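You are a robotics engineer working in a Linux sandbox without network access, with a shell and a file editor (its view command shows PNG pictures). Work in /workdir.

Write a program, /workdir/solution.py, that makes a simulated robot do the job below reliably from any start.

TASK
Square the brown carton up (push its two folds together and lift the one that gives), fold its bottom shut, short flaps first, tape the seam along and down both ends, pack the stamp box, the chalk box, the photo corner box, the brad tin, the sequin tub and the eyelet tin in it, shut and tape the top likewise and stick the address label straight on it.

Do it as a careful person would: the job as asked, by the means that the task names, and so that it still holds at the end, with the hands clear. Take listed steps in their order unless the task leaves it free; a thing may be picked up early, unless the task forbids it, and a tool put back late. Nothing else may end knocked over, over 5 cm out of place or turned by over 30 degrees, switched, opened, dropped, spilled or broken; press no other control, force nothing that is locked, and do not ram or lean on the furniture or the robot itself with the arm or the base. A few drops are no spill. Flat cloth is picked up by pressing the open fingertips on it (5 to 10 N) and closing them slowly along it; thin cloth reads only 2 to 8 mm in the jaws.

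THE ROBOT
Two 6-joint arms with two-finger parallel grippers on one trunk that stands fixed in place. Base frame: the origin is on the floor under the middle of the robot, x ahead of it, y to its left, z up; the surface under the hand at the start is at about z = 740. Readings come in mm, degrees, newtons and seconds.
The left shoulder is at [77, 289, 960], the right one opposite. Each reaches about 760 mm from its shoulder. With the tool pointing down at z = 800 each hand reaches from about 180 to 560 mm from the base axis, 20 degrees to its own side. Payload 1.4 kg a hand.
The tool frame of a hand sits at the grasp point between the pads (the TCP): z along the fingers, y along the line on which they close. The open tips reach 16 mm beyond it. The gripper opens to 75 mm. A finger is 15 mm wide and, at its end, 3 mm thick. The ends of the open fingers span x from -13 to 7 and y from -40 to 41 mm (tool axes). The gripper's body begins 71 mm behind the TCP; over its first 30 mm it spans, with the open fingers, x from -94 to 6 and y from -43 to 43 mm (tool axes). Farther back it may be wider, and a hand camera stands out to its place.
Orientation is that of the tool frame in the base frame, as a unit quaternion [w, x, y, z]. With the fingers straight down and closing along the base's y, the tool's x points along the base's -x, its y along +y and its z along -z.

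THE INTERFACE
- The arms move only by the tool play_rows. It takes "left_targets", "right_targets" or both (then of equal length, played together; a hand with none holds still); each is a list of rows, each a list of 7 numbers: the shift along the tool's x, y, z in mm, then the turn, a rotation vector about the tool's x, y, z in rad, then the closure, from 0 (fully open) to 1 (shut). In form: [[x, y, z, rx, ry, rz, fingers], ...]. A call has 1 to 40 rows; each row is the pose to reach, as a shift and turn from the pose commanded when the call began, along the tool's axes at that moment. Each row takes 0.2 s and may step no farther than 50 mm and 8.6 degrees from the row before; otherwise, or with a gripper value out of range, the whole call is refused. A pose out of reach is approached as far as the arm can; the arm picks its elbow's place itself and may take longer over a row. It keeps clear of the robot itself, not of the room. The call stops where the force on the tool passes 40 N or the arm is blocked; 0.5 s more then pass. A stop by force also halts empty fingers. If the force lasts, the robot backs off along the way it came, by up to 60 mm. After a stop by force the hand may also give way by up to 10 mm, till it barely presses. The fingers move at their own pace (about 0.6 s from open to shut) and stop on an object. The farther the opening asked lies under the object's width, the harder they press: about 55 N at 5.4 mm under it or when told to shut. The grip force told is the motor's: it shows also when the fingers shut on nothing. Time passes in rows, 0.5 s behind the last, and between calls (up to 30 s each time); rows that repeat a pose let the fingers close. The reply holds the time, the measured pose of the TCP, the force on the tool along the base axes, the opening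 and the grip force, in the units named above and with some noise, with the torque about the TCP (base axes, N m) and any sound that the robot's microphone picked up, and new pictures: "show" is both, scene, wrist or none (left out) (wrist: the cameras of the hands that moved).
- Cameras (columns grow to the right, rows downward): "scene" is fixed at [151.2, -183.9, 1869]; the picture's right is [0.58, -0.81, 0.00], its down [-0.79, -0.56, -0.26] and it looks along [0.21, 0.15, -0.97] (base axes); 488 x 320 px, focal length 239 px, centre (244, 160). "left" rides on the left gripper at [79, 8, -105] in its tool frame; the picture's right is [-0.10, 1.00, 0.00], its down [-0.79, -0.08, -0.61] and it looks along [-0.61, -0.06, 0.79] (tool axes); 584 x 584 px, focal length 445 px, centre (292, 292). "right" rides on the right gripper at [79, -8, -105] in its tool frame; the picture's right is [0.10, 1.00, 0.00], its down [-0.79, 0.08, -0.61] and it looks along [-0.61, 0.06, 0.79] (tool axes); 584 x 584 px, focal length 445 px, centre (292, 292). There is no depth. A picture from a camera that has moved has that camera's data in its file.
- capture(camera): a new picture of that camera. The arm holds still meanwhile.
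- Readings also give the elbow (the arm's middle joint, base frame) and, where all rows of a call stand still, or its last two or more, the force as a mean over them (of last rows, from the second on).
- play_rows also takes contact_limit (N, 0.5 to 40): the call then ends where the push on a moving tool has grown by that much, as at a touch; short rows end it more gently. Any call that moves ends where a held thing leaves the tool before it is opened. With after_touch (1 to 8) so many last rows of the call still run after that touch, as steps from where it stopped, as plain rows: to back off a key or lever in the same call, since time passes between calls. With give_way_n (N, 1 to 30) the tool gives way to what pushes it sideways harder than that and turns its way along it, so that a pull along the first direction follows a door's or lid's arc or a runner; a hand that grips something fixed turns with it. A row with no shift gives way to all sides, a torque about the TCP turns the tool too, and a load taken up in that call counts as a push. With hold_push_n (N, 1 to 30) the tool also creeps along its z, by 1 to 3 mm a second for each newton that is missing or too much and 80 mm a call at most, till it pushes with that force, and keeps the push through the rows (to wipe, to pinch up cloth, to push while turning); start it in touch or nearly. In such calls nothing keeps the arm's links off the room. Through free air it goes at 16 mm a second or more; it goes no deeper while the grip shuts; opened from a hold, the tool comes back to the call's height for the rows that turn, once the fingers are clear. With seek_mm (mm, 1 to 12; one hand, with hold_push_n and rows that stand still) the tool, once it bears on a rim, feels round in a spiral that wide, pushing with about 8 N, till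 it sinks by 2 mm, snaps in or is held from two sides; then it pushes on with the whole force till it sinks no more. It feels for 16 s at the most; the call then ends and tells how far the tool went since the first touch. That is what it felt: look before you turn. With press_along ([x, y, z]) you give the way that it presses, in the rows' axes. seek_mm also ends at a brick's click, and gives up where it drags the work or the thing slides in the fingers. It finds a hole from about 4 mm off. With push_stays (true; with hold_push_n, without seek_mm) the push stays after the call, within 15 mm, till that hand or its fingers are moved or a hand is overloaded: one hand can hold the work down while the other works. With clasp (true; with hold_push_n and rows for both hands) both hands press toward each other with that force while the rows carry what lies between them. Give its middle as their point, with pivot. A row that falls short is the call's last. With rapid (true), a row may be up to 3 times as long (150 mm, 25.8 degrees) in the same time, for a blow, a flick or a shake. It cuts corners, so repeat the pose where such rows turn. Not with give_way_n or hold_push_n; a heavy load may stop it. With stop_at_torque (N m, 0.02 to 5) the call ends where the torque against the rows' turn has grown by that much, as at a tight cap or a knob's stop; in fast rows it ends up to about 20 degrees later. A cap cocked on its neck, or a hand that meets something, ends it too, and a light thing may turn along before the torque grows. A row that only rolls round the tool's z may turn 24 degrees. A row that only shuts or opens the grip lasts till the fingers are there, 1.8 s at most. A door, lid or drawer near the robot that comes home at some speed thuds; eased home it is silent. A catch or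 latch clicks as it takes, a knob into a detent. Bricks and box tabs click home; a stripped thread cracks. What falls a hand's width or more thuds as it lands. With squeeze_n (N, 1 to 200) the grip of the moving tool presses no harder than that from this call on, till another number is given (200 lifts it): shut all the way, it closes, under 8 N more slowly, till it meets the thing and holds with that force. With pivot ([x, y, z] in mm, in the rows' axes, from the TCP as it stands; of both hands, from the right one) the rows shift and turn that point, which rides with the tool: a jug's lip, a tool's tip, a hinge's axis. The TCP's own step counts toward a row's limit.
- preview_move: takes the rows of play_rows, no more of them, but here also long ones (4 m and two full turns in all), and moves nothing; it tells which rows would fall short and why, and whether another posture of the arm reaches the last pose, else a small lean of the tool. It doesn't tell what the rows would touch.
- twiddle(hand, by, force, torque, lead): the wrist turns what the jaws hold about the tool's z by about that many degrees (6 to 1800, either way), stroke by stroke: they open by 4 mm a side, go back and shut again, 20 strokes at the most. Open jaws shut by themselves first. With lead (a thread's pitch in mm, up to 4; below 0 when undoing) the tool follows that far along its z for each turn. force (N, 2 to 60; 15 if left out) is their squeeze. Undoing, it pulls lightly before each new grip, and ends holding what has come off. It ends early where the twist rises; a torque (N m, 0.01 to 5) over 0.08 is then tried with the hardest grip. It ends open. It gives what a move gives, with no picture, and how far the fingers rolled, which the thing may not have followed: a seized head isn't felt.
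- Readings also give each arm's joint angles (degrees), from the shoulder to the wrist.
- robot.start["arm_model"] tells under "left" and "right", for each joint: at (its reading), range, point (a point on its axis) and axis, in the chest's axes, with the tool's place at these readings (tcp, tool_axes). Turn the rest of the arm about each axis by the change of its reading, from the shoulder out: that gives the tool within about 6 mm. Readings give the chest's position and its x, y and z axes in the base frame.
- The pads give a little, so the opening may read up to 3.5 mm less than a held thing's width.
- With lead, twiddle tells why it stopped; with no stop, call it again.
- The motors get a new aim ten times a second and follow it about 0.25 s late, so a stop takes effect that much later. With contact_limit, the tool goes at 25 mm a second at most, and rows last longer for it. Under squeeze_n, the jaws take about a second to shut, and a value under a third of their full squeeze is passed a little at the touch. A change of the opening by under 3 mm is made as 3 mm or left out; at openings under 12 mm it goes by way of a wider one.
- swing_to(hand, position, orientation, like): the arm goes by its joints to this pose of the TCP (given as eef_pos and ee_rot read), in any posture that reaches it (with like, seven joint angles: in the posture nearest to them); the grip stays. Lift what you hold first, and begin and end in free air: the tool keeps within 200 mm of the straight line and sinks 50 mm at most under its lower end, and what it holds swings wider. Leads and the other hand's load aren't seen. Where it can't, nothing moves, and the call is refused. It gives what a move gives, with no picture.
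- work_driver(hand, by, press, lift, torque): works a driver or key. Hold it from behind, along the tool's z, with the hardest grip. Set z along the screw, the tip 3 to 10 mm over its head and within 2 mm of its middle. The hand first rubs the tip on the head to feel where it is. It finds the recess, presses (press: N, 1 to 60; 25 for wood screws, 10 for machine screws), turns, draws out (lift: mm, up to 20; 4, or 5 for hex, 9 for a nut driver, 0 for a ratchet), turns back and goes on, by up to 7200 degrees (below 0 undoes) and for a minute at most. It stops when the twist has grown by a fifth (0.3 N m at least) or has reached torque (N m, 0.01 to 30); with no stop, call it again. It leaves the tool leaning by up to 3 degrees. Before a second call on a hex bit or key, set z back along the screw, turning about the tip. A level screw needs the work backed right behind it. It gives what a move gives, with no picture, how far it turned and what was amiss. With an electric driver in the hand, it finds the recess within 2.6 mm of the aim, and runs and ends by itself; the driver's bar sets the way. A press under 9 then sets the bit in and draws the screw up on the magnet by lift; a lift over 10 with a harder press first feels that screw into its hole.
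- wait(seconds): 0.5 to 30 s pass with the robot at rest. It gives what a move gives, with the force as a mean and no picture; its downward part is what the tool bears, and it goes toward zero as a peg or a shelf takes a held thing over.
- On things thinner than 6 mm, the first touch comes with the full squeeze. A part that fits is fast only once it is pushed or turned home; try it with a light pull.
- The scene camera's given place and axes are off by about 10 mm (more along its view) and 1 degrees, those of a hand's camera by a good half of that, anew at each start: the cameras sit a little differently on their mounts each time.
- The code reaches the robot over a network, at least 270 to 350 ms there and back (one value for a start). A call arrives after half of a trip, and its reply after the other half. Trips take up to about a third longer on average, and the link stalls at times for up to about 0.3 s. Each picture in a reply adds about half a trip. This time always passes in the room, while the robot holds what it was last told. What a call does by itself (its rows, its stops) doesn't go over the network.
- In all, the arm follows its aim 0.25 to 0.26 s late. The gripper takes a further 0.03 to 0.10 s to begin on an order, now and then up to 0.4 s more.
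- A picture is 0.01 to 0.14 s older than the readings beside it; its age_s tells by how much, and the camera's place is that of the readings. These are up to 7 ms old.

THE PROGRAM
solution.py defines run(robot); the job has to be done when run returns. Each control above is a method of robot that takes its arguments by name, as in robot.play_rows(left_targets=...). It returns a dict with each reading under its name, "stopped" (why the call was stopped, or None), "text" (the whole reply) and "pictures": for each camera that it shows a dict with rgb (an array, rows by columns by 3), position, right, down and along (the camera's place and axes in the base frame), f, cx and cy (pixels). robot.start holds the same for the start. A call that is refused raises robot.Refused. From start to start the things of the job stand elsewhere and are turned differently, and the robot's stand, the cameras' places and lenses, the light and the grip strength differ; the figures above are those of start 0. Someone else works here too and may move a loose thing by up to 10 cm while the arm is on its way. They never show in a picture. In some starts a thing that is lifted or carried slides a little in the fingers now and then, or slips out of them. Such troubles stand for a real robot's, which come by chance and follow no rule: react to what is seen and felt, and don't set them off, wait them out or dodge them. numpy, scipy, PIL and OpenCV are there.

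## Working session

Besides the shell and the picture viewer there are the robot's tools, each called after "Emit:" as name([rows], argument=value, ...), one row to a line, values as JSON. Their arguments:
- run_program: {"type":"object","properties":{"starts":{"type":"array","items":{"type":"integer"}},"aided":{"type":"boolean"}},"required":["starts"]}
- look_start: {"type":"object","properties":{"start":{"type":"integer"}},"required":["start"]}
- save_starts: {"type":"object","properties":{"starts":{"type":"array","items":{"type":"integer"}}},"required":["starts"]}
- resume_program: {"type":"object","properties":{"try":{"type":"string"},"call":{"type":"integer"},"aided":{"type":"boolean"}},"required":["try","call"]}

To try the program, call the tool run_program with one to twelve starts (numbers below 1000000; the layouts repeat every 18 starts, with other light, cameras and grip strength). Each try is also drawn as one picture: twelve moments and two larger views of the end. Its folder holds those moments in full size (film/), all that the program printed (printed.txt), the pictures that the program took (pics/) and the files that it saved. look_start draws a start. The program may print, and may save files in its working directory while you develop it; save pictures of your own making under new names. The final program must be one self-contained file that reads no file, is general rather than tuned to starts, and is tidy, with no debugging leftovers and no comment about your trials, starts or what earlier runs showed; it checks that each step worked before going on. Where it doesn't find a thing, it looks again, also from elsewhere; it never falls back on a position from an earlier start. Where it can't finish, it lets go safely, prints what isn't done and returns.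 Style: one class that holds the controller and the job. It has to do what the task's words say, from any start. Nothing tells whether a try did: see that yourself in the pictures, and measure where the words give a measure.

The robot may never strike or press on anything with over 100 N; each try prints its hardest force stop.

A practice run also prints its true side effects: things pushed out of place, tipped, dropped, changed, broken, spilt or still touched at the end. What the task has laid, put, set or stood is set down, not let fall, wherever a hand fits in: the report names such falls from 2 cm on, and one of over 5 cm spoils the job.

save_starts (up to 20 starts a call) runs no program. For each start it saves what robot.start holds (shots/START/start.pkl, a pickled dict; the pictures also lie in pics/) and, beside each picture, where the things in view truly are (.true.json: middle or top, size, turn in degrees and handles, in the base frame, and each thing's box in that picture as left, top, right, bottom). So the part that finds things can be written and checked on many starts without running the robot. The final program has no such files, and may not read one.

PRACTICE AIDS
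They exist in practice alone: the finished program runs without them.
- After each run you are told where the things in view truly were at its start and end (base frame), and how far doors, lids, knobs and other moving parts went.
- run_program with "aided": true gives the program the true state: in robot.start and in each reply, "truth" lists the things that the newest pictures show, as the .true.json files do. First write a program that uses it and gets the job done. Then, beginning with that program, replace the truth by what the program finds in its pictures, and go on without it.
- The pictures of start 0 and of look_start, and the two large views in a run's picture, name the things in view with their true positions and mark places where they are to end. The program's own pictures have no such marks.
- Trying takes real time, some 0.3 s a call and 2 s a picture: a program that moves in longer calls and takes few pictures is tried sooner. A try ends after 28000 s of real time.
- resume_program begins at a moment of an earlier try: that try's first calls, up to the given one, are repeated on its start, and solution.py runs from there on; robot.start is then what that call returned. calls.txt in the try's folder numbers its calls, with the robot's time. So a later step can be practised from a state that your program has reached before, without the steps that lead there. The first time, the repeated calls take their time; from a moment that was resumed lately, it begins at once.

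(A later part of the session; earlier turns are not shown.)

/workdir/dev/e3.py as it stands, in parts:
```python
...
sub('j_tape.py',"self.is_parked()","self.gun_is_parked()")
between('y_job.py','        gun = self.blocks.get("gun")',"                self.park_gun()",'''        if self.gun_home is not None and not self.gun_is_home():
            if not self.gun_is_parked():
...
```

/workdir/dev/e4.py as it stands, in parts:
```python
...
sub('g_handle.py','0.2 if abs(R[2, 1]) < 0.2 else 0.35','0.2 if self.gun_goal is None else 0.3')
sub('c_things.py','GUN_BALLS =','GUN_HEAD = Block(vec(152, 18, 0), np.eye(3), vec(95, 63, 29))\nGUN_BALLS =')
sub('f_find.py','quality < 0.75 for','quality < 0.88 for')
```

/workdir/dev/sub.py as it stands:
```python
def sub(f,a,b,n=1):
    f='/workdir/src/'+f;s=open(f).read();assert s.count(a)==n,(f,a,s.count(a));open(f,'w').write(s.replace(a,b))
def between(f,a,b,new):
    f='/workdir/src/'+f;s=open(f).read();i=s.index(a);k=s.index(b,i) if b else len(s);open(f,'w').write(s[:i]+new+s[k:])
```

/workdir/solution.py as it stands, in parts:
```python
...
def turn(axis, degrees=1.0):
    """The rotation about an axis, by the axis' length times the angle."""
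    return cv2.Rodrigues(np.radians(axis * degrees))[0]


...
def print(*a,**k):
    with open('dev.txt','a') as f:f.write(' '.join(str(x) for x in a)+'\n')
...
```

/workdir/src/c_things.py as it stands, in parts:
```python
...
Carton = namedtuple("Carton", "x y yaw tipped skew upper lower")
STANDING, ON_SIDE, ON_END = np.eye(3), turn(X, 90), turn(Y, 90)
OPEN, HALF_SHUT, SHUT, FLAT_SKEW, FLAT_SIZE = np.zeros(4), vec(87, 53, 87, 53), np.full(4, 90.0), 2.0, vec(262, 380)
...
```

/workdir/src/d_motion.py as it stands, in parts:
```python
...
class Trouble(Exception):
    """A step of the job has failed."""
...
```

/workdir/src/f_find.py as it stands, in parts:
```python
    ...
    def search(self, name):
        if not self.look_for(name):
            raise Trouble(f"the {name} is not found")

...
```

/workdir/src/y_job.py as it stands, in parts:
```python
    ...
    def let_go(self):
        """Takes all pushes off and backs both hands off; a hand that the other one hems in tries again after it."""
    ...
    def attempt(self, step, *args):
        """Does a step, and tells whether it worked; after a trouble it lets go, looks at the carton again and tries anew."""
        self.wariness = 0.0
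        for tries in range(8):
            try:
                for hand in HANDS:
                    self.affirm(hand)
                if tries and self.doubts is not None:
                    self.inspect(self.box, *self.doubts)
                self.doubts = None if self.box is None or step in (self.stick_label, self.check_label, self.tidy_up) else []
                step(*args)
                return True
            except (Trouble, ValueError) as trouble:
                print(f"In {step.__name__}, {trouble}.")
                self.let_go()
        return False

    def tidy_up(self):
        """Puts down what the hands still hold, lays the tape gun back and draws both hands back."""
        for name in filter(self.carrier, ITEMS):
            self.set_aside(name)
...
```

```bash
cd /workdir; for s in 117 109 5 2; do echo "#### $s"; cut -c1-170 runs/147_start$s/dev.txt | uniq | head -48; done
```

```text
#### 117
   found 35 [401. 293. 769.] -6 0
find_things 0-35
  laid 49 (21.8, 21.8) [360. 490. 100.] (array([326., 581., 769.]), 101.0, 0, 'seen')
park_gun 35-50
clear_away['stamp box'] 50-52
clear_away['chalk box'] 52-54
clear_away['photo corner box'] 54-68
clear_away['brad tin'] 68-70
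clear_away['sequin tub'] 70-72
clear_away['eyelet tin'] 72-74
  [85] box [405.  52. -92.   2.] [0. 0. 0. 0.] q0.99 err[-0.7 -1.6  0. ] -0.6 W2/178 B0/0/0/0 T0/0/0/0
  [97] box [404.  15. -91.   2.] [0. 0. 0. 0.] q0.99 err[ 0.6 -1.2  0. ] -0.4 W2/178 B0/-/0/0 T0/-/0/0
  [106] box [402.  55. -89.   2.] [0. 0. 0. 0.] q0.99 err[ 0.4 -1.4  0. ] -0.7 W2/178 B0/-/0/0 T0/-/0/0
  [118] box [402.  25. -89.   2.] [0. 0. 0. 0.] q0.99 err[ 0.2 -1.1  0. ] -1.1 W2/178 B0/-/0/0 T0/-/0/0
  [127] box [402.  59. -89.   2.] [0. 0. 0. 0.] q0.99 err[-0.2 -1.2  0. ] -0.1 W2/178 B0/-/0/0 T0/-/0/0
  [139] box [407.  71. -91.  25.] [0. 0. 0. 0.] q0.99 err[-0.2 -0.2  0. ] -1.1 W24/156 B0/0/0/0 T0/-/0/0
  [154] box [410.  12. -93.  89.] [0. 0. 0. 0.] q0.98 err[ 1.6 -2.5  0. ] -1.1 W89/91 B0/0/-/0 T1/0/-/0
square_up 74-154
    fit n2 wide0 q0.83 [436.2   4.6 -90.5  86.7] [0. 0. 0. 0.]
    fit n2 wide1 q0.85 [436.1  -2.8 -90.4  77.8] [0. 0. 0. 0.]
  [169] box [387.  14. -90.  90.] [0. 0. 0. 0.] q0.85 err[ 0.1 -0.4 -1. ] -0.5 W90/90 B0/0/0/0 T1/-/1/-
stand_up 154-169
  [182] box [401.   7. -58.  85.] [0. 0. 0. 0.] q0.98 err[ 1.4 -2.4 -1. ] 0.7 W85/95 B0/0/0/0 T1/-/-/-
  [201] box [403.   5. -58.  83.] [14.  0. 13.  0.] q0.98 err[-0.4  0.6 -1. ] 0.2 W84/- B14/14/-2/-1 T1/-/1/-
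  [214] box [408.   3. -57.  87.] [87.  0. 87.  0.] q0.96 err[-1.2 -1.  -1. ] 0.6 W88/92 B94/89/-1/-1 T1/-/-/-
fold_short_flaps 169-214
  [227] box [394.   1.  27.  88.] [87.  0. 87.  0.] q0.97 err[-0.2 -1.4 -1. ] -0.5 W88/92 B94/89/-1/-0 T-/-/-/1
  [246] box [394.  -1.  28.  88.] [87. 13. 87. 17.] q0.98 err[-0.4 -2.6 -1. ] 0.3 W88/92 B94/88/15/14 T1/-/-/-
  [261] box [397.  -1.  27.  91.] [87. 53. 87. 53.] q0.97 err[ 2.6  0.2 -1. ] -0.7 W88/92 B94/89/53/53 T1/-/-/-
fold_long_flaps 214-261
  [272] box [398.   1.  27.  89.] [90. 90. 90. 90.] q0.99 err[-0.8 -1.4 -1. ] -1.1 W88/92 B94/90/90/90 T-/-/2/-
  TEXT 282 heard: thud
== dropped 284 25 32 [ 244.  -41. 1195.] 0.0 (array([ 237.,  -63., 1130.]), -73.0, 105, 'old')
In tape_seam, a thing has slipped out of the fingers.
   found 295 [260. -85. 788.] 109 -90
   found 303 [ 246. -147.  788.] 108 -90
  [307] box [404.  -2.  31.  89.] [87. 53. 87. 53.] q0.96 err[ 2.7 -0.7 -1. ] -0.3 W88/92 B94/89/53/53 T0/-/1/-1
  move 307 -90 right [34.  8.  0.] [-0.1  0.2 -1. ] [300. 320. 340. -40.] cpu 1
In tape_seam, the gun is not between the fingers.
  [328] box [401.  -1.  31.  89.] [87. 53. 87. 53.] q0.98 err[-0.9 -0.4 -1. ] 0.1 W88/92 B94/89/53/53 T-/-/-/-
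  [332] box [403.  -0.  31.  89.] [87. 53. 87. 53.] q0.98 err[ 0.5  0.3 -1. ] 0.0 W88/92 B94/89/53/53 T-/-/-/-1
  move 332 -90 right [34.  8.  0.] [-0.1  0.2 -1. ] [300. 320. 340. -40.] cpu 1
   found 339 [276. -22. 788.] 101 -90
   found 345 [273.  19. 769.] -95 180
In tape_seam, the right hand cannot reach [304. 142. 789.].
  [356] box [449.  15.  26.  87.] [87. 53. 87. 53.] q0.98 err[-1.6 -1.9 -1. ] 0.2 W88/92 B94/89/53/53 T1/-/-/-1
  [360] box [450.  16.  26.  89.] [87. 53. 87. 53.] q0.97 err[ 0.3  0.6 -1. ] -0.5 W88/92 B94/89/53/53 T1/-/-/-
  move 360 180 left [23. -0.  5.] [-0.  -0.5 -0.9] [380. 480. 280. 180.] cpu 2
#### 109
   found 35 [347. 273. 769.] 0 0
find_things 0-35
  laid 49 (21.8, 21.8) [330. 475. 100.] (array([298., 570., 769.]), 101.0, 0, 'seen')
park_gun 35-50
clear_away['stamp box'] 50-52
clear_away['chalk box'] 52-54
clear_away['photo corner box'] 54-56
clear_away['brad tin'] 56-58
clear_away['sequin tub'] 58-60
clear_away['eyelet tin'] 60-62
  [73] box [375.  37. -92.   2.] [0. 0. 0. 0.] q0.99 err[-1.1 -0.3  0. ] 0.2 W2/178 B0/-0/0/0 T0/-/0/0
  [82] box [407.  59. -91.   2.] [0. 0. 0. 0.] q0.99 err[ 0.4 -1.4  0. ] -0.7 W2/178 B0/-/0/0 T0/-/0/0
  [94] box [405.  19. -90.   3.] [0. 0. 0. 0.] q0.99 err[-0.4  1.4  0. ] -0.4 W2/178 B0/-/0/0 T0/-/0/0
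  [103] box [401.  55. -89.   2.] [0. 0. 0. 0.] q0.99 err[-0.3 -0.7  0. ] 0.1 W2/178 B0/-/0/0 T0/-/0/0
  [115] box [400.  26. -88.   3.] [0. 0. 0. 0.] q0.99 err[-0.2 -0.   0. ] -0.2 W2/178 B0/-/0/0 T0/-/0/0
  [124] box [402.  56. -90.   2.] [0. 0. 0. 0.] q0.99 err[-0.6 -0.8  0. ] -0.1 W2/178 B0/-/0/0 T0/-/0/0
  [136] box [408.  72. -93.  25.] [0. 0. 0. 0.] q0.99 err[ 3.  -0.2  0. ] -1.0 W24/156 B0/0/1/0 T0/-/0/0
  [151] box [413.  14. -93.  89.] [0. 0. 0. 0.] q0.96 err[ 7.1 -2.5  0. ] 0.1 W89/91 B0/0/-/0 T-/-0/-/0
square_up 62-151
  [165] box [392.  12. -89.  89.] [0. 0. 0. 0.] q0.92 err[-1.5 -0.5 -1. ] -0.3 W89/- B0/0/1/0 T1/-0/-/-
stand_up 151-165
  [178] box [399.   7. -58.  83.] [0. 0. 0. 0.] q0.98 err[ 2.5 -0.4 -1. ] 0.9 W84/96 B0/0/0/0 T1/-/-/-
  [197] box [401.   7. -55.  79.] [11.  0. 10.  0.] q0.97 err[ 5.8 -0.6 -1. ] 3.3 W83/- B14/14/-2/-1 T1/-/-/-
  [210] box [411.  -3. -52.  85.] [87.  0. 87.  0.] q0.96 err[ 2.1 -1.  -1. ] 1.3 W88/- B94/87/-1/-1 T1/-/-/-
fold_short_flaps 165-210
  [223] box [388.  15.  31.  89.] [87.  0. 87.  0.] q0.98 err[ 3.1  1.1 -1. ] 0.2 W88/92 B94/86/-1/-1 T1/-/-/0
  [242] box [392.  20.  32.  91.] [87. 12. 87. 15.] q0.98 err[ 5.2  1.6 -1. ] -0.3 W89/91 B94/86/15/14 T1/-/-/-
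  [257] box [393.  18.  32.  92.] [87. 53. 87. 53.] q0.95 err[ 6.3  2.1 -1. ] 0.1 W88/92 B94/88/52/53 T-/-/-/-
fold_long_flaps 210-257
  [268] box [389.  22.  31.  89.] [90. 90. 90. 90.] q0.99 err[ 0.8  0.2 -1. ] -0.7 W88/92 B94/90/90/90 T-/-/2/-
  TEXT 279 heard: thud
== dropped 281 13 34 [ 386.  213. 1204.] 0.0 (array([ 393.,  233., 1140.]), 65.0, 96, 'old')
In tape_seam, a thing has slipped out of the fingers.
   found 292 [282. 148. 788.] 36 -90
   found 296 [282. 148. 788.] 36 -90
  [300] box [392.  19.  32.  91.] [87. 53. 87. 53.] q0.97 err[ 5.   0.1 -1. ] -0.0 W88/92 B94/88/53/53 T-/-/-/-
In tape_seam, the gun is out of reach.
  [311] box [390.  25.  31.  91.] [87. 53. 87. 53.] q0.97 err[ 1.4  4.5 -1. ] -1.2 W88/92 B94/88/53/53 T1/-/-/-
  [315] box [390.  21.  32.  90.] [87. 53. 87. 53.] q0.97 err[ 2.4  2.  -1. ] 0.5 W88/92 B94/88/53/53 T1/-/-/-
In tape_seam, the gun is out of reach.
  [326] box [391.  22.  31.  90.] [87. 53. 87. 53.] q0.97 err[ 2.   1.3 -1. ] -1.1 W88/92 B94/88/53/53 T1/-/-/-
  [330] box [392.  20.  32.  90.] [87. 53. 87. 53.] q0.97 err[ 3.4  0.1 -1. ] -0.4 W88/92 B94/88/53/53 T1/-/-/-
In tape_seam, the gun is out of reach.
  [341] box [388.  20.  32.  87.] [87. 53. 87. 53.] q0.97 err[-2.3 -1.3 -1. ] 0.0 W88/92 B94/88/53/53 T-/-/-/-
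  [345] box [390.  22.  31.  89.] [87. 53. 87. 53.] q0.97 err[ 0.2  1.4 -1. ] -1.2 W88/92 B94/88/53/53 T1/-/-/-
In tape_seam, the gun is out of reach.
  [356] box [390.  20.  31.  89.] [87. 53. 87. 53.] q0.97 err[-0.2 -0.9 -1. ] -1.1 W88/92 B94/88/53/53 T1/-/-/-
  [360] box [390.  20.  30.  89.] [87. 53. 87. 53.] q0.97 err[-0.6 -1.2 -1. ] -1.6 W88/92 B94/88/53/53 T1/-/-/-
#### 5
   found 35 [420. 232. 769.] 1 0
find_things 0-35
  TEXT 49 stopped in row 1 (left hand): the force on the tool passed its limit at 40 N (the readings are from after the stop); the commanded pose is now the measured one
In park_gun, a move was stopped (stopped in row 1 (left hand): the force on the tool passed its limit at 40 N (the readings are from after the stop); the commanded pose i
  [60] box [ 370.  -56. -101.    3.] [0. 0. 0. 0.] q0.99 err[-0.6  0.8  0. ] -0.3 W2/178 B0/-0/0/0 T-/-0/-/-
  laid 75 (22.0, 22.0) [410. 490. 100.] (array([379., 579., 769.]), 99.0, 0, 'seen')
park_gun 35-76
clear_away['stamp box'] 76-78
clear_away['chalk box'] 78-80
clear_away['photo corner box'] 80-93
clear_away['brad tin'] 93-95
clear_away['sequin tub'] 95-97
clear_away['eyelet tin'] 97-110
  [121] box [406.  57. -88.   2.] [0. 0. 0. 0.] q0.99 err[-0.5  0.7  0. ] -0.4 W2/178 B0/-/0/0 T0/-/-/0
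  [133] box [406.  20. -86.   3.] [0. 0. 0. 0.] q0.99 err[0.8 1.2 0. ] -0.3 W2/178 B0/-/0/0 T0/-/-/0
  [142] box [401.  58. -90.   2.] [0. 0. 0. 0.] q0.99 err[0.6 0.7 0. ] -0.0 W2/178 B0/-/0/0 T0/-/-/0
  [154] box [399.  25. -89.   3.] [0. 0. 0. 0.] q0.99 err[0.4 0.6 0. ] -0.1 W2/178 B0/-/0/0 T0/-/-/0
  [163] box [403.  61. -89.   3.] [0. 0. 0. 0.] q0.99 err[0.4 1.6 0. ] -0.2 W2/178 B0/-/0/0 T0/-/-/0
  [175] box [403.  71. -90.  25.] [0. 0. 0. 0.] q0.99 err[-1.   0.8  0. ] -0.2 W24/156 B0/0/0/0 T-/-/-/0
  [190] box [402.  17. -90.  88.] [0. 0. 0. 0.] q0.98 err[0.2 2.1 0. ] 0.7 W88/92 B0/0/-/0 T-/-/-/0
square_up 110-190
    fit n2 wide0 q0.83 [435.9  12.6 -89.2  87.8] [0. 0. 0. 0.]
    fit n2 wide1 q0.85 [435.6  16.  -88.8  90. ] [0. 0. 0. 0.]
  [204] box [388.  16. -89.  89.] [0. 0. 0. 0.] q0.85 err[ 0.2  2.  -1. ] -0.0 W89/91 B0/0/0/0 T-/-/-/-
stand_up 190-204
  [217] box [399.   7. -59.  85.] [0. 0. 0. 0.] q0.99 err[ 0.5  0.8 -1. ] 0.6 W84/- B0/0/-0/0 T1/-/-/-
  TEXT 224 right hand out of reach, approached as far as the arm can: row 1 (row 1: the arm can't take that pose from this posture; short by 0.0 mm and 4.0 degrees)
In fold_short_flaps, a move was stopped (a pose was out of reach).
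  [235] box [402.   7. -57.  82.] [16.  0.  0.  0.] q0.98 err[ 4.6  3.  -1. ] 2.9 W85/- B0/14/-0/-1 T1/-/-/-
  [247] box [401.  11. -56.  82.] [14.  0. 12.  0.] q0.99 err[ 3.8  1.8 -1. ] 2.7 W84/- B15/14/-2/-1 T1/-/-/-
  [260] box [409.  10. -56.  85.] [87.  0. 87.  0.] q0.97 err[ 3.2  3.5 -1. ] 2.1 W88/- B96/95/-1/-1 T1/-/-/-
fold_short_flaps 204-260
  [273] box [389.  19.  29.  87.] [87.  0. 87.  0.] q0.98 err[ 0.7  0.6 -1. ] 1.2 W88/92 B95/94/-1/0 T1/-/-/-
  [292] box [391.  18.  29.  88.] [87. 12. 87. 14.] q0.98 err[-0.2  0.7 -1. ] -0.0 W88/92 B95/90/14/15 T1/-/-/-
  [308] box [394.  19.  30.  90.] [87. 53. 87. 53.] q0.96 err[ 7.2  4.8 -1. ] 0.9 W88/92 B95/90/51/53 T1/-/-/-
fold_long_flaps 260-308
  [319] box [388.  20.  28.  88.] [90. 90. 90. 90.] q0.99 err[-1.7  0.6 -1. ] -1.1 W88/92 B95/90/90/90 T-/-/-/-
  TEXT 329 heard: thud, thud, thud
== dropped 331 23 37 [ 140.   52. 1397.] 0.0 (array([ 145.,   -3., 1331.]), -59.0, 133, 'old')
In tape_seam, a thing has slipped out of the fingers.
  [370] box [401.  23.  29.  89.] [87. 53. 87. 53.] q0.97 err[ 2.9  3.8 -1. ] 0.7 W88/92 B95/90/53/53 T1/-/-/0
In tape_seam, the gun is not found.
  [409] box [399.  21.  28.  88.] [87. 53. 87. 53.] q0.97 err[ 0.3  1.6 -1. ] 0.4 W88/92 B95/90/53/53 T1/-/-/1
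  [441] box [394.  24.  30.  89.] [87. 53. 87. 53.] q0.96 err[ 4.1  4.9 -1. ] 1.0 W88/92 B95/90/53/53 T1/-/-/2
In tape_seam, the gun is not found.
  [480] box [392.  22.  29.  88.] [87. 53. 87. 53.] q0.95 err[-0.8  0.9 -1. ] 0.3 W88/92 B95/90/53/53 T1/-/-/2
  [512] box [395.  24.  28.  90.] [87. 53. 87. 53.] q0.96 err[ 3.6  3.7 -1. ] -0.6 W88/92 B95/90/53/53 T1/-/-/2
In tape_seam, the gun is not found.
#### 2
   found 35 [403. 292. 769.] 4 0
find_things 0-35
  laid 49 (21.8, 21.8) [330. 475. 100.] (array([295., 562., 769.]), 100.0, 0, 'seen')
park_gun 35-50
clear_away['stamp box'] 50-52
clear_away['chalk box'] 52-66
clear_away['photo corner box'] 66-79
clear_away['brad tin'] 79-81
clear_away['sequin tub'] 81-83
clear_away['eyelet tin'] 83-85
  [96] box [401.  52. -91.   2.] [0. 0. 0. 0.] q0.99 err[-1.5 -2.1  0. ] 0.4 W2/178 B0/-0/0/0 T0/-/-/0
  [108] box [404.  61. -92.  25.] [0. 0. 0. 0.] q0.99 err[-1.5 -0.9  0. ] -0.5 W24/156 B0/-0/1/0 T0/-/-/0
  [123] box [400.  11. -92.  89.] [0. 0. 0. 0.] q0.98 err[-0.5 -1.8  0. ] -0.2 W88/92 B0/-0/-/0 T-/-/-/0
square_up 85-123
    fit n2 wide0 q0.84 [432.7  26.7 -86.7  98. ] [0. 0. 0. 0.]
    fit n2 wide1 q0.85 [432.4  27.5 -86.3  98. ] [0. 0. 0. 0.]
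  [137] box [387.  13. -86.  86.] [0. 0. 0. 0.] q0.85 err[-2.3  0.1 -1. ] 1.3 W87/93 B0/-0/1/0 T-/-/-/-
stand_up 123-137
  [150] box [392.   8. -59.  80.] [0. 0. 0. 0.] q0.98 err[ 1.7  1.1 -1. ] 0.6 W82/- B0/-0/0/0 T1/-/-/-
  [169] box [392.   6. -60.  82.] [13.  0. 12.  0.] q0.98 err[ 0.7 -0.5 -1. ] 1.1 W83/- B14/14/-1/-1 T1/-/-/-
  [182] box [401.   3. -58.  87.] [87.  0. 87.  0.] q0.97 err[ 0.4  0.  -1. ] 0.5 W88/92 B96/95/-1/-1 T-/-/-/-
fold_short_flaps 137-182
  [195] box [394.   8.  29.  88.] [87.  0. 87.  0.] q0.98 err[ 1.8  0.7 -1. ] 0.5 W88/92 B94/94/-1/-1 T-/-/-/1
  [214] box [397.   7.  29.  89.] [87. 12. 87. 14.] q0.98 err[ 3.7 -0.3 -1. ] 0.2 W88/92 B94/90/16/14 T1/-/-/-
  [229] box [398.   4.  29.  89.] [87. 53. 87. 53.] q0.97 err[ 3.8 -1.3 -1. ] -0.6 W88/92 B94/90/53/53 T1/-/-/-
fold_long_flaps 182-229
  [240] box [397.   5.  30.  88.] [90. 90. 90. 90.] q0.99 err[ 0.3 -0.3 -1. ] -0.1 W88/92 B94/90/90/90 T-/-/-/-
  TEXT 249 heard: thud
== dropped 251 10 26 [ 392.  160. 1077.] 0.0 (array([ 375.,  206., 1034.]), 92.0, 61, 'old')
In tape_seam, a thing has slipped out of the fingers.
   found 262 [389. 159. 788.] 41 -90
   found 266 [309. 103. 788.] 38 -90
  [270] box [396.   5.  32.  88.] [87. 53. 87. 53.] q0.97 err[ 1.9  0.2 -1. ] 1.8 W88/92 B94/90/53/53 T1/-/-/-
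In tape_seam, the gun is out of reach.
  [281] box [397.   8.  31.  88.] [87. 53. 87. 53.] q0.96 err[ 2.1  2.7 -1. ] 0.9 W88/92 B94/90/53/53 T-/-/-/0
  [285] box [399.   7.  31.  89.] [87. 53. 87. 53.] q0.94 err[ 5.7  2.1 -1. ] 1.0 W88/92 B94/90/53/53 T1/-/-/-
In tape_seam, the gun is out of reach.
  [296] box [395.   6.  30.  89.] [87. 53. 87. 53.] q0.96 err[-1.1  0.1 -1. ] -0.4 W88/92 B94/90/53/53 T1/-/-/-
  [300] box [395.   7.  30.  88.] [87. 53. 87. 53.] q0.96 err[-1.3  0.2 -1. ] -0.2 W88/92 B94/90/53/53 T1/-/-/-
In tape_seam, the gun is out of reach.
  [311] box [395.   8.  30.  89.] [87. 53. 87. 53.] q0.95 err[-0.   1.7 -1. ] 0.2 W88/92 B94/90/53/53 T1/-/-/-
  [315] box [395.   8.  30.  88.] [87. 53. 87. 53.] q0.95 err[-1.3  2.3 -1. ] 0.3 W88/92 B94/90/53/53 T1/-/-/-
In tape_seam, the gun is out of reach.
  [326] box [396.   8.  31.  89.] [87. 53. 87. 53.] q0.97 err[ 1.   2.7 -1. ] 0.9 W88/92 B94/90/53/53 T-/-/-/-
  [330] box [396.   8.  31.  88.] [87. 53. 87. 53.] q0.98 err[ 1.2  2.1 -1. ] 1.0 W88/92 B94/90/53/53 T-/-/-/-
In tape_seam, the gun is out of reach.
  [341] box [396.   6.  31.  86.] [87. 53. 87. 53.] q0.96 err[-1.4 -1.  -1. ] 0.8 W88/92 B94/90/53/53 T1/-/-/-
  [345] box [396.   5.  31.  87.] [87. 53. 87. 53.] q0.95 err[-0.8 -1.2 -1. ] 0.8 W88/92 B94/90/53/53 T1/-/-/-
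```

```bash
cd /workdir; cut -c1-150 runs/147_start117/dev.txt | grep -v " box \[" | tail -n +23 | head -50; grep -n "class Trouble" -B1 -A8 src/*.py; grep -n "not found\|out of reach\"" src/*.py | cut -c1-170; ls -la --time-style=full-iso runs/147_start*/dev.txt | cut -c30-
```

```text
In tape_seam, the gun is not between the fingers.
  move 332 -90 right [34.  8.  0.] [-0.1  0.2 -1. ] [300. 320. 340. -40.] cpu 1
   found 339 [276. -22. 788.] 101 -90
   found 345 [273.  19. 769.] -95 180
In tape_seam, the right hand cannot reach [304. 142. 789.].
  move 360 180 left [23. -0.  5.] [-0.  -0.5 -0.9] [380. 480. 280. 180.] cpu 2
In tape_seam, the gun does not stay in its place.
  move 384 180 left [-7.  0.  5.] [-0.1 -0.5 -0.9] [380. 440. 280. 180.] cpu 2
  laid 402 (21.8, 21.8) [380. 440. 280. 180.] (array([376., 361., 767.]), -80.0, 176, 'seen')
   found 407 [373. 359. 769.] -79 180
   found 411 [373. 360. 769.] -78 180
  move 411 180 left [20. -0. -1.] [-0.2 -0.3 -0.9] [380. 520.  20. -90.] cpu 2
  laid 423 (22.1, 21.8) [380. 520.  20. -90.] (array([512., 542., 797.]), 41.0, 90, 'seen')
   found 428 [447. 561. 788.] 12 -90
   found 432 [448. 561. 788.] 12 -90
  move 432 -90 left [ 8.  7. -0.] [ 0.7  0.1 -0.7] [380. 480. 340. -40.] cpu 1
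  laid 446 (33.8, 33.8) [380. 480. 340. -40.] (array([480., 490., 780.]), -8.0, 22, 'seen')
   found 451 [477. 483. 786.] -3 90
   found 455 [485. 490. 769.] -9 0
In tape_seam, the gun is not between the fingers.
  laid 489 (21.6, 21.6) [360. 445. 100.] (array([327., 539., 769.]), 99.0, 0, 'seen')
  TEXT 529 heard: rip
  TEXT 531 heard: rip
In tape_seam, the tape does not run out along the seam.
  TEXT 541 heard: snap
  laid 551 (21.8, 21.8) [360. 445. 100.] (array([330., 547., 769.]), 100.0, 0, 'seen')
  TEXT 580 heard: rip
  TEXT 581 heard: rip
  TEXT 583 heard: rip
  TEXT 586 heard: rip
  TEXT 590 heard: rip
  TEXT 591 heard: rip, rip
  TEXT 592 heard: rip
  TEXT 593 heard: rip
  TEXT 594 heard: rip
  TEXT 595 heard: rip
  TEXT 596 heard: rip
  TEXT 597 heard: rip
  TEXT 599 heard: rip
  TEXT 602 heard: rip
  TEXT 605 heard: rip
  TEXT 607 heard: rip
  TEXT 611 heard: snap
  TEXT 615 heard: thud
== dropped 617 22 37 [ 604.  339. 1034.] 0.0 (array([648., 288., 770.]), 15.0, 3, 'seen')
In tape_seam, a thing has slipped out of the fingers.
   found 627 [645. 288. 769.] 16 0
   found 631 [644. 288. 769.] 16 0
  move 635 0 left [-8. -0. -6.] [ 0.2  0.1 -1. ] [420. 440.  60.   0.] cpu 1
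  laid 648 (22.1, 21.8) [420. 440.  60.   0.] (array([464., 544., 769.]), 61.0, 0, 'seen')
src/d_motion.py-32-
src/d_motion.py:33:class Trouble(Exception):
src/d_motion.py-34-    """A step of the job has failed."""
src/d_motion.py-35-
src/d_motion.py-36-
src/d_motion.py-37-class NoWay(Trouble):
src/d_motion.py-38-    """A hand cannot get to a pose, and has not moved."""
src/d_motion.py-39-
src/d_motion.py-40-
src/d_motion.py-41-class Job:
src/d_motion.py:185:            stop = reply["stopped"] or short and "a pose was out of reach"
src/f_find.py:86:            raise Trouble(f"the {name} is not found")
src/g_handle.py:110:            raise Trouble(f"the {name} is out of reach")
src/g_handle.py:130:        raise Trouble(f"the {name} is out of reach")
src/g_handle.py:296:        raise Trouble("the gun is out of reach")
src/g_handle.py:332:                raise Trouble("the gun is not found")
src/l_label.py:31:            raise Trouble("the label is out of reach")
 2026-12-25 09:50:35.047118294 +0000 runs/147_start109/dev.txt
 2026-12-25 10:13:59.815169637 +0000 runs/147_start117/dev.txt
 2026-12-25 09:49:47.051116540 +0000 runs/147_start2/dev.txt
 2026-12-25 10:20:45.023184447 +0000 runs/147_start5/dev.txt
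```

```bash
cd /workdir/dev; cat > e7.py <<'E'
exec(open('sub.py').read())
sub('d_motion.py','''class Job:''','''class Lost(Trouble):
    """A thing is nowhere to be seen, or lies where no hand can take it."""


class Job:''')
sub('f_find.py','raise Trouble(f"the {name} is not found")','raise Lost(f"the {name} is not found")')
sub('g_handle.py','raise Trouble("the gun is out of reach")','raise Lost("the gun is out of reach")')
sub('g_handle.py','raise Trouble("the gun is not found")','raise Lost("the gun is not found")')
sub('y_job.py','''        self.wariness = 0.0
        for tries in range(8):''','''        self.wariness, losses = 0.0, 0
        for tries in range(8):''')
sub('y_job.py','''                self.let_go()
        return False
''','''                self.let_go()
                losses += isinstance(trouble, Lost)
                if losses == 2:
                    break
        return False
''')
E
python e7.py; cd /workdir; cat src/*.py > solution.py; python -m py_compile solution.py; python -m pyflakes solution.py 2>&1 | head; cp solution.py dev/final_c.py; rm -rf src_148; cp -r src src_148
python - <<'E'
import re,ast
s=open('/workdir/solution.py').read();t=ast.parse(s)
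names=[n.name for n in ast.walk(t) if isinstance(n,(ast.FunctionDef,ast.ClassDef))]+[x.id for n in t.body if isinstance(n,ast.Assign) for tg in n.targets for x in ast.walk(tg) if isinstance(x,ast.Name)]
print('unused',[n for n in set(names) if len(re.findall(r'\b'+n+r'\b',s))<2])
print([l for l in s.splitlines() if re.search(r'open\(|truth|pickle|trial|start \d',l)])
E
cd dev; (OMP_NUM_THREADS=1 timeout 100 python t2.py 1 28 0 2>&1 | grep -i "trouble\|error\|tidy\|keep\|tape_seam" | cut -c1-160) & (OMP_NUM_THREADS=1 timeout 100 python t2.py 1 28 9 2>&1 | grep -i "trouble\|error\|tidy\|keep\|tape_seam" | cut -c1-160); wait
```

```text
python3.13: No module named pyflakes
unused ['ON_END', '__init__']
[]
```

```bash
cd /workdir; diff <(cat src_142/*.py) solution.py | grep -v "^---" | cut -c1-190 | grep -n "^<" | head -70; cat src/l_label.py | sed -n 1,60p
```

```text
8:< # The tape gun's own frame has its origin in the handle's middle; it lies on its side, with x toward the roller.
9:< GUN_HEIGHT = TABLE + 29
14:< GUN_PARTS = [cuboid((-59, 69), (-10, 10), (-15, 15)), drum(*ROLL[:2], 37, 24, 26)]
20:< def gun_block(x, y, yaw):
21:<     return Block(vec(x, y, GUN_HEIGHT) + turn(Z, yaw) @ GUN_MIDDLE, turn(Z, yaw), vec(154, 63, 29))
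30:<     return vec(*(block.centre - block.axes @ GUN_MIDDLE)[:2], yaw_of(block))
42:<         self.mat = self.box = self.gun_home = self.label = self.taping_place = None
52:<         """Finds the gun about where it was, or, given several views, by the red hub of its roll."""
53:<         colours, ignore = ["red"], ("gun",)
54:<         searches = [([gun_place(self.blocks["gun"])], (8, 8, 4), 60)] if "gun" in self.blocks else []
55:<         if len(views) > 1:
56:<             roll = vec(*self.spot(views, colours, GUN_HEIGHT + 25, 75, ignore), 0)
57:<             searches.append(([(*(roll - turn(Z, yaw) @ ROLL)[:2], yaw) for yaw in range(0, 360, 45)], (20, 20, 10), 260))
58:<         for starts, spread, leeway in searches:
59:<             place, quality = self.fit(views, lambda at: placed(GUN_PARTS, *at, GUN_HEIGHT), starts, spread, colours, ignore, leeway)
60:<             if quality > 0.5:
61:<                 self.blocks["gun"] = gun_block(*place)
62:<                 return True
63:<         return False
80:<             raise Trouble(f"the {name} is not found")
83:<             self.travel(hand, p + 70 * Z, R, grip)
86:<             if np.linalg.norm(shift) < 8 and abs(twist) < 6 and np.linalg.norm(self.aim[hand].p - p - 70 * Z) < 1:
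89:<                     self.go(hand, Aim(p + up * Z, R), speed=55, rest=3, exact=True)
110:<         """Lifts the gun, the first of some ways round for which there is room."""
112:<             room = self.room("left", 0.2, ("gun", "table"), True)
113:<             grasps = [self.gun_grasp(gun_place(self.blocks["gun"]), reverse) for reverse in reversals]
114:<             return "left", *max(grasps, key=lambda grasp: min(5, room(*grasp), room(grasp[0] + 70 * Z, grasp[1])))
121:<             place, (p, R) = gun_place(self.blocks["gun"]), self.pose("left")
122:<             self.hold_gun((vec(*place[:2], GUN_HEIGHT) - p) @ R * [1, 0, 1], down(180 * (R[:, 0] @ heading(place[2]) > 0)).T)
123:<             self.go("left", Aim(self.aim["left"].p + 70 * Z), speed=100)
124:< 
125:<     def hold_gun(self, origin, axes):
126:<         self.hold("left", "gun", origin, axes, GUN_BALLS, *GUN_WEIGHT)
127:<         self.contact["left"] = origin + axes @ ROLLER
140:<         held = self.held["left"]
141:<         R = turn(Z, place[2]) @ held.axes.T
142:<         p = vec(*place[:2], GUN_HEIGHT) - R @ held.origin
143:<         self.travel("left", p + 50 * Z, R, speed=150)
144:<         self.go("left", Aim(p + 2 * Z), speed=60, exact=True)
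145:<         self.held["left"] = held._replace(weight=0.0)
146:<         self.go("left", Aim(p - 2 * Z), speed=40)
147:<         self.blocks["gun"] = gun_block(*place)
148:<         self.release("left", 0.2)
149:<         self.go("left", Aim(p + 70 * Z), speed=100)
225:<         armed.hold_gun(vec(-25, 0, -9), down(180).T)
228:<         if "gun" not in self.blocks or self.box.upper[1] > 89:
231:<             if "gun" not in self.blocks:
238:<         self.wariness = 0.0
245:<         if self.gun_home is not None:
246:<             if "gun" not in self.blocks:
250:<             if np.linalg.norm(gun_place(self.blocks["gun"]) - self.gun_home) > 30:
251:<                 self.return_gun()
254:<                 ("turning it upright", self.turn_upright), ("turning it for packing", self.turn_for_packing),

    # --------------------------------------------------------------- the label

    @staticmethod
    def label_aim(point, yaw, pitch, swing, roll, grip=1.0):
        """Fingertips at a point, one over the other, on a label that points along a yaw."""
        R = turn(Z, yaw) @ turn(Y, pitch) @ turn(Z, swing) @ frame(X, roll * Y)
        return Aim(tip_at(point, R), R, grip, NO_PUSH)

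    def peeling_aims(self, pitch, swing, roll):
        x, y, yaw = self.label
        lip = vec(x, y, LABEL_HEIGHT) - 33 * heading(yaw)
        return lambda along, up, grip=1.0: self.label_aim(lip + along * heading(yaw) + up * Z, yaw, pitch, swing, roll, grip)

    def laying_aims(self, across, swing, roll):
        middle, yaw = top_of(self.box) + across * heading(self.box.yaw + 90), self.box.yaw
        return lambda along, up, grip=1.0: self.label_aim(middle + along * heading(yaw) + up * Z, yaw, 30, swing, roll, grip)

    def plan_label(self):
        """The pitch for taking the label, the flap to lay it on, and the hand's swing and roll for both."""
        room, over_box = self.room("right", 0.4, ("feeder",), True), self.room("right", 1.0, ("box",), True)

        def rooms(option):
            pitch, across, *hold = option
            peel, lay = self.peeling_aims(pitch, *hold), self.laying_aims(across, *hold)
            yield from (room(*peel(*step)) for step in ((-5, 0), (-45, 0), (-65, 100)))
            yield from (over_box(*lay(*step)) for step in ((-35, 110), (-40, 7), (-100, 30)))
        options = product(range(20, 61, 5), LABEL_PLACES, range(-45, 46, 5), (-1, 1))
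        option, room = roomiest([(0.3 * abs(way[0] - 25) + 0.25 * abs(way[2]) + 0.03 * way[1], way) for way in options], rooms, 20)
        if room < 0:
            raise Trouble("the label is out of reach")
        return option

    def find_laid_label(self):
        """The label's place on the carton's top, or None."""
        top, sheet = top_of(self.box), cuboid(*np.outer(LABEL_HALF, (-1, 1)), (0,))
        starts = [(*(top + across * heading(self.box.yaw + 90))[:2], self.box.yaw) for across in LABEL_PLACES]
        views = [self.look("left", top, 300, -50, 65)]
        place, quality = self.fit(views, lambda at: placed([sheet], *at, top[2]), starts, (15, 15, 8), ["paper"], ("box",), 60)
        return place if quality > 0.5 else None

    def lay_label(self):
        """Peels the label off the feeder, drapes it along a flap and lets it go while the left hand holds its other end down."""
        self.set_box(facing(self.box, 20))
        self.rest("right")
        if self.find_laid_label() is not None:
            return
        self.rest("left")
        if not self.carrier("label"):
            self.search("feeder")
        pitch, across, *hold = self.plan_label()
        peel, lay = self.peeling_aims(pitch, *hold), self.laying_aims(across, *hold)
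        if not self.carrier("label"):
            self.travel("right", *peel(-45, 0, 0.4)[:3])
            self.go("right", peel(-28, 0, 0.4), speed=60, rest=3, exact=True)
            self.go("right", peel(-6, 0, 0.4), speed=40, rest=3, exact=True)
            short = self.miss("right") @ heading(self.label[2])
            if short < -2.5:
                self.go("right", peel(short - 11, 0, 0.4), speed=30, rest=3)
            with suppress(Trouble):
```

```bash
cd /workdir/dev; python - <<'E'
exec(open('sub.py').read())
sub('c_things.py','STANDING, ON_SIDE, ON_END = np.eye(3), turn(X, 90), turn(Y, 90)','STANDING, ON_SIDE = np.eye(3), turn(X, 90)')
E
cd /workdir; cat src/*.py > solution.py; python -c "
import runpy;runpy.run_path('solution.py');print('loads')"; cp solution.py dev/final_c.py; rm -rf src_148; cp -r src src_148; cd dev; (OMP_NUM_THREADS=1 timeout 75 python -u t2.py 1 28 0 > /tmp/a0.txt 2>&1) & (OMP_NUM_THREADS=1 timeout 75 python -u t2.py 22 28 9 > /tmp/a9.txt 2>&1); wait; cut -c1-130 /tmp/a0.txt | tail -22; cut -c1-130 /tmp/a9.txt | tail -8
```

```text
loads
9 tape[413 78 37] r7 <23 fold_short_f {cmd: -3}> <24 fold_long_fl {cmd: -9}> tape[407 78 37] r4 press(0, 25, 90)r30 <25 tape_seam 
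```

```bash
cat /tmp/a9.txt; cd /workdir; cmp solution.py dev/final_c.py && echo same
```

```text
9 tape[413 78 37] r7 <23 fold_short_f {cmd: -3}> <24 fold_long_fl {cmd: -9}> tape[407 78 37] r4 press(0, 25, 90)r30 <25 tape_seam {cmd: -7}> label(25, -32, 0, -1) <26 stick_label {feede: -16}> 1480s cpu38
same
```

Emit:
run_program(starts=[126,127,128,129,130,131,132,133,134,135,136,137])

```text
start 126: the program ran to its end; ended at 1983 s after 717 calls; force stops 0; side effects: none; picture: runs/148_start126/film.png
truly, at the start (base frame, mm): brown carton middle [335.0, 109.0, 743.0], turned -78.0 degrees; stamp box middle [253.0, -226.0, 755.0], turned -111.0 degrees; brown carton inside top [291.0, 99.0, 825.0], turned -78.0 degrees; chalk box middle [398.0, -221.0, 751.0], turned -35.0 degrees; photo corner box middle [530.0, -193.0, 758.0], turned -120.0 degrees; brad tin middle [317.0, -395.0, 752.0], turned 94.0 degrees; sequin tub middle [615.0, -235.0, 759.0], turned 104.0 degrees; eyelet tin middle [593.0, 504.0, 755.0], turned -25.0 degrees; address label middle [485.0, -379.0, 815.0], turned -60.0 degrees; brown carton back bottom flap middle [280.0, -67.0, 753.0], turned to 0.0 degrees (shut 90.0, open 0.0); brown carton back wall middle [369.0, -47.0, 753.0], turned to 178.0 degrees (shut 90.0, open 0.0); brown carton left bottom flap middle [243.0, 119.0, 750.0], turned to 0.0 degrees (shut 90.0, open 0.0); brown carton front bottom flap middle [246.0, 89.0, 743.0], turned to 0.0 degrees (shut 90.0, open 0.0); brown carton left wall middle [329.0, 138.0, 750.0], turned to 2.0 degrees (shut 90.0, open 0.0); brown carton back top flap middle [458.0, -28.0, 753.0], turned to 0.0 degrees (shut 90.0, open 0.0); brown carton left top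 flap middle [414.0, 157.0, 750.0], turned to 0.0 degrees (shut 90.0, open 0.0)
truly, at the end (base frame, mm): address label middle [440.0, 61.0, 847.0], turned -47.0 degrees; red tape gun middle [391.0, 331.0, 769.0], turned 1.0 degrees; brown carton back wall middle [361.0, 143.0, 794.0], turned to 90.2 degrees (shut 90.0, open 0.0); brown carton back top flap middle [388.0, 113.0, 845.0], turned to 90.0 degrees (shut 90.0, open 0.0); label feeder middle [507.0, -366.0, 777.0], turned -60.0 degrees; brown carton left top flap middle [468.0, 130.0, 841.0], turned to 89.9 degrees (shut 90.0, open 0.0); brown carton left wall middle [499.0, 157.0, 794.0], turned to 89.8 degrees (shut 90.0, open 0.0); brown carton front top flap middle [443.0, 52.0, 844.0], turned to 90.2 degrees (shut 90.0, open 0.0)
truly, parts that move: brown carton back bottom flap turns from 90 (shut) to 0 (open) degrees: 0 at the start, -1.6 to 90.3 on the way, 90 at the end; brown carton back wall turns from 90 (shut) to 0 (open) degrees: 178 at the start, 45 to 178 on the way, 90.2 at the end; brown carton left bottom flap turns from 90 (shut) to 0 (open) degrees: 0 at the start, -0.4 to 155 on the way, 89.7 at the end; brown carton front bottom flap turns from 90 (shut) to 0 (open) degrees: 0 at the start, -1.4 to 90.4 on the way, 90 at the end; brown carton left wall turns from 90 (shut) to 0 (open) degrees: 2 at the start, 2 to 135 on the way, 89.8 at the end; brown carton back top flap turns from 90 (shut) to 0 (open) degrees: 0 at the start, -0.1 to 90.3 on the way, 90 at the end; brown carton left top flap turns from 90 (shut) to 0 (open) degrees: 0 at the start, -0.2 to 139 on the way, 89.9 at the end; brown carton front top flap turns from 90 (shut) to 0 (open) degrees: 0 at the start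, -0.2 to 90.3 on the way, 90.2 at the end
In fold_long_flaps, the flap is not between the fingers.
The carton is packed, taped and labelled.

start 127: the program ran to its end; ended at 2040 s after 728 calls; force stops 0; side effects: none; picture: runs/148_start127/film.png
truly, at the start (base frame, mm): brown carton middle [325.0, 70.0, 743.0], turned -90.0 degrees; stamp box middle [219.0, -313.0, 755.0], turned 95.0 degrees; brown carton inside top [280.0, 70.0, 825.0], turned -90.0 degrees; chalk box middle [358.0, -280.0, 751.0], turned -110.0 degrees; photo corner box middle [498.0, -302.0, 757.0], turned 98.0 degrees; brad tin middle [348.0, -384.0, 752.0], turned -78.0 degrees; sequin tub middle [362.0, -471.0, 759.0], turned 23.0 degrees; eyelet tin middle [542.0, 438.0, 755.0], turned 54.0 degrees; address label middle [445.0, -408.0, 815.0], turned -90.0 degrees; brown carton left bottom flap middle [238.0, 100.0, 750.0], turned to 0.0 degrees (shut 90.0, open 0.0); brown carton front bottom flap middle [234.0, 70.0, 743.0], turned to 0.0 degrees (shut 90.0, open 0.0); brown carton left wall middle [325.0, 100.0, 750.0], turned to 2.0 degrees (shut 90.0, open 0.0); brown carton back bottom flap middle [234.0, -90.0, 753.0], turned to 0.0 degrees (shut 90.0, open 0.0); brown carton back wall middle [325.0, -90.0, 753.0], turned to 178.0 degrees (shut 90.0, open 0.0); label feeder middle [471.0, -408.0, 777.0], turned -90.0 degrees; brown carton left top flap middle [412.0, 100.0, 750.0], turned to 0.0 degrees (shut 90.0, open 0.0)
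truly, at the end (base frame, mm): brown carton middle [353.0, 112.0, 794.0], turned 41.0 degrees; address label middle [428.0, 24.0, 846.0], turned -51.0 degrees; red tape gun middle [366.0, 271.0, 769.0], turned 0.0 degrees; label feeder middle [472.0, -408.0, 777.0], turned -90.0 degrees; brown carton front top flap middle [379.0, 81.0, 844.0], turned to 90.1 degrees (shut 90.0, open 0.0); brown carton right top flap middle [461.0, 96.0, 841.0], turned to 90.0 degrees (shut 90.0, open 0.0); brown carton right wall middle [491.0, 123.0, 794.0], turned to 89.7 degrees (shut 90.0, open 0.0); brown carton left wall middle [321.0, -23.0, 794.0], turned to 89.7 degrees (shut 90.0, open 0.0); brown carton back top flap middle [433.0, 19.0, 844.0], turned to 90.3 degrees (shut 90.0, open 0.0); brown carton back wall middle [460.0, -12.0, 794.0], turned to 90.3 degrees (shut 90.0, open 0.0)
truly, parts that move: brown carton left bottom flap turns from 90 (shut) to 0 (open) degrees: 0 at the start, 0 to 150.2 on the way, 89.7 at the end; brown carton front bottom flap turns from 90 (shut) to 0 (open) degrees: 0 at the start, -3.8 to 90.3 on the way, 90 at the end; brown carton left wall turns from 90 (shut) to 0 (open) degrees: 2 at the start, 2 to 135 on the way, 89.7 at the end; brown carton back bottom flap turns from 90 (shut) to 0 (open) degrees: 0 at the start, -3.3 to 90.4 on the way, 90 at the end; brown carton back wall turns from 90 (shut) to 0 (open) degrees: 178 at the start, 45 to 178 on the way, 90.3 at the end; brown carton left top flap turns from 90 (shut) to 0 (open) degrees: 0 at the start, -0.4 to 139 on the way, 90 at the end; brown carton front top flap turns from 90 (shut) to 0 (open) degrees: 0 at the start, -1.1 to 90.3 on the way, 90.1 at the end;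 brown carton back top flap turns from 90 (shut) to 0 (open) degrees: 0 at the start, -0.1 to 90.3 on the way, 90.3 at the end
In stick_label, the label is not on the carton.
The carton is packed, taped and labelled.

start 128: the program ran to its end; ended at 2011 s after 737 calls; force stops 1, the hardest at 43 N; side effects: none; picture: runs/148_start128/film.png
truly, at the start (base frame, mm): brown carton middle [313.0, 27.0, 743.0], turned -100.0 degrees; brown carton inside top [269.0, 35.0, 825.0], turned -100.0 degrees; chalk box middle [492.0, -150.0, 752.0], turned 15.0 degrees; photo corner box middle [266.0, -284.0, 757.0], turned -134.0 degrees; sequin tub middle [471.0, -332.0, 759.0], turned 52.0 degrees; eyelet tin middle [498.0, 423.0, 755.0], turned -52.0 degrees; address label middle [412.0, -466.0, 815.0], turned -69.0 degrees; brown carton left wall middle [318.0, 57.0, 750.0], turned to 2.0 degrees (shut 90.0, open 0.0); brown carton left bottom flap middle [232.0, 73.0, 750.0], turned to 0.0 degrees (shut 90.0, open 0.0); brown carton front bottom flap middle [223.0, 44.0, 743.0], turned to 0.0 degrees (shut 90.0, open 0.0); brown carton right top flap middle [365.0, -175.0, 746.0], turned to -0.0 degrees (shut 90.0, open 0.0); brown carton right wall middle [279.0, -160.0, 746.0], turned to 2.0 degrees (shut 90.0, open 0.0); brown carton back top flap middle [374.0, -146.0, 753.0], turned to 0.0 degrees (shut 90.0, open 0.0); brown carton back wall middle [284.0, -130.0, 753.0], turned to 178.0 degrees (shut 90.0, open 0.0); brown carton left top flap middle [404.0, 41.0, 750.0], turned to 0.0 degrees (shut 90.0, open 0.0); brown carton front top flap middle [403.0, 11.0, 743.0], turned to 0.0 degrees (shut 90.0, open 0.0)
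truly, at the end (base frame, mm): brown carton middle [372.0, 143.0, 794.0], turned 37.0 degrees; address label middle [442.0, 56.0, 847.0], turned -51.0 degrees; red tape gun middle [400.0, 289.0, 769.0], turned 3.0 degrees; label feeder middle [436.0, -457.0, 777.0], turned -69.0 degrees; brown carton front top flap middle [397.0, 111.0, 844.0], turned to 90.2 degrees (shut 90.0, open 0.0); brown carton right wall middle [511.0, 145.0, 794.0], turned to 89.7 degrees (shut 90.0, open 0.0); brown carton back top flap middle [447.0, 45.0, 844.0], turned to 90.2 degrees (shut 90.0, open 0.0)
truly, parts that move: brown carton left wall turns from 90 (shut) to 0 (open) degrees: 2 at the start, 2 to 135 on the way, 89.7 at the end; brown carton left bottom flap turns from 90 (shut) to 0 (open) degrees: 0 at the start, 0 to 154.6 on the way, 89.7 at the end; brown carton front bottom flap turns from 90 (shut) to 0 (open) degrees: 0 at the start, -2.6 to 90.4 on the way, 90 at the end; brown carton right top flap turns from 90 (shut) to 0 (open) degrees: -0 at the start, -0 to 139 on the way, 89.9 at the end; brown carton right wall turns from 90 (shut) to 0 (open) degrees: 2 at the start, 2 to 135 on the way, 89.7 at the end; brown carton back top flap turns from 90 (shut) to 0 (open) degrees: 0 at the start, -1.5 to 90.3 on the way, 90.2 at the end; brown carton back wall turns from 90 (shut) to 0 (open) degrees: 178 at the start, 45 to 178 on the way, 90.3 at the end; brown carton left top flap turns from 90 (shut) to 0 (open) degrees: 0 at the start, -0.1 to 139 on the way, 89.9 at the end
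In pack, a move was stopped (a pose was out of reach).
In pack, the photo corner box is caught on its way down.
The carton is packed, taped and labelled.

start 129: the program ran to its end; ended at 2003 s after 748 calls; force stops 1, the hardest at 40 N; side effects: none; picture: runs/148_start129/film.png
truly, at the start (base frame, mm): brown carton middle [294.0, 114.0, 743.0], turned -80.0 degrees; stamp box middle [389.0, -346.0, 755.0], turned -177.0 degrees; brown carton inside top [250.0, 106.0, 825.0], turned -80.0 degrees; chalk box middle [588.0, -211.0, 751.0], turned -75.0 degrees; photo corner box middle [292.0, -281.0, 757.0], turned -161.0 degrees; brad tin middle [242.0, -440.0, 752.0], turned 110.0 degrees; sequin tub middle [332.0, -457.0, 759.0], turned 123.0 degrees; eyelet tin middle [638.0, 382.0, 755.0], turned 112.0 degrees; address label middle [489.0, -401.0, 815.0], turned -88.0 degrees; brown carton front bottom flap middle [204.0, 98.0, 743.0], turned to 0.0 degrees (shut 90.0, open 0.0); brown carton back wall middle [321.0, -44.0, 753.0], turned to 178.0 degrees (shut 90.0, open 0.0); brown carton left wall middle [289.0, 144.0, 750.0], turned to 2.0 degrees (shut 90.0, open 0.0); brown carton left bottom flap middle [203.0, 129.0, 750.0], turned to 0.0 degrees (shut 90.0, open 0.0); brown carton back bottom flap middle [231.0, -59.0, 753.0], turned to 0.0 degrees (shut 90.0, open 0.0); brown carton right wall middle [327.0, -74.0, 746.0], turned to 2.0 degrees (shut 90.0, open 0.0); brown carton front top flap middle [384.0, 129.0, 743.0], turned to 0.0 degrees (shut 90.0, open 0.0)
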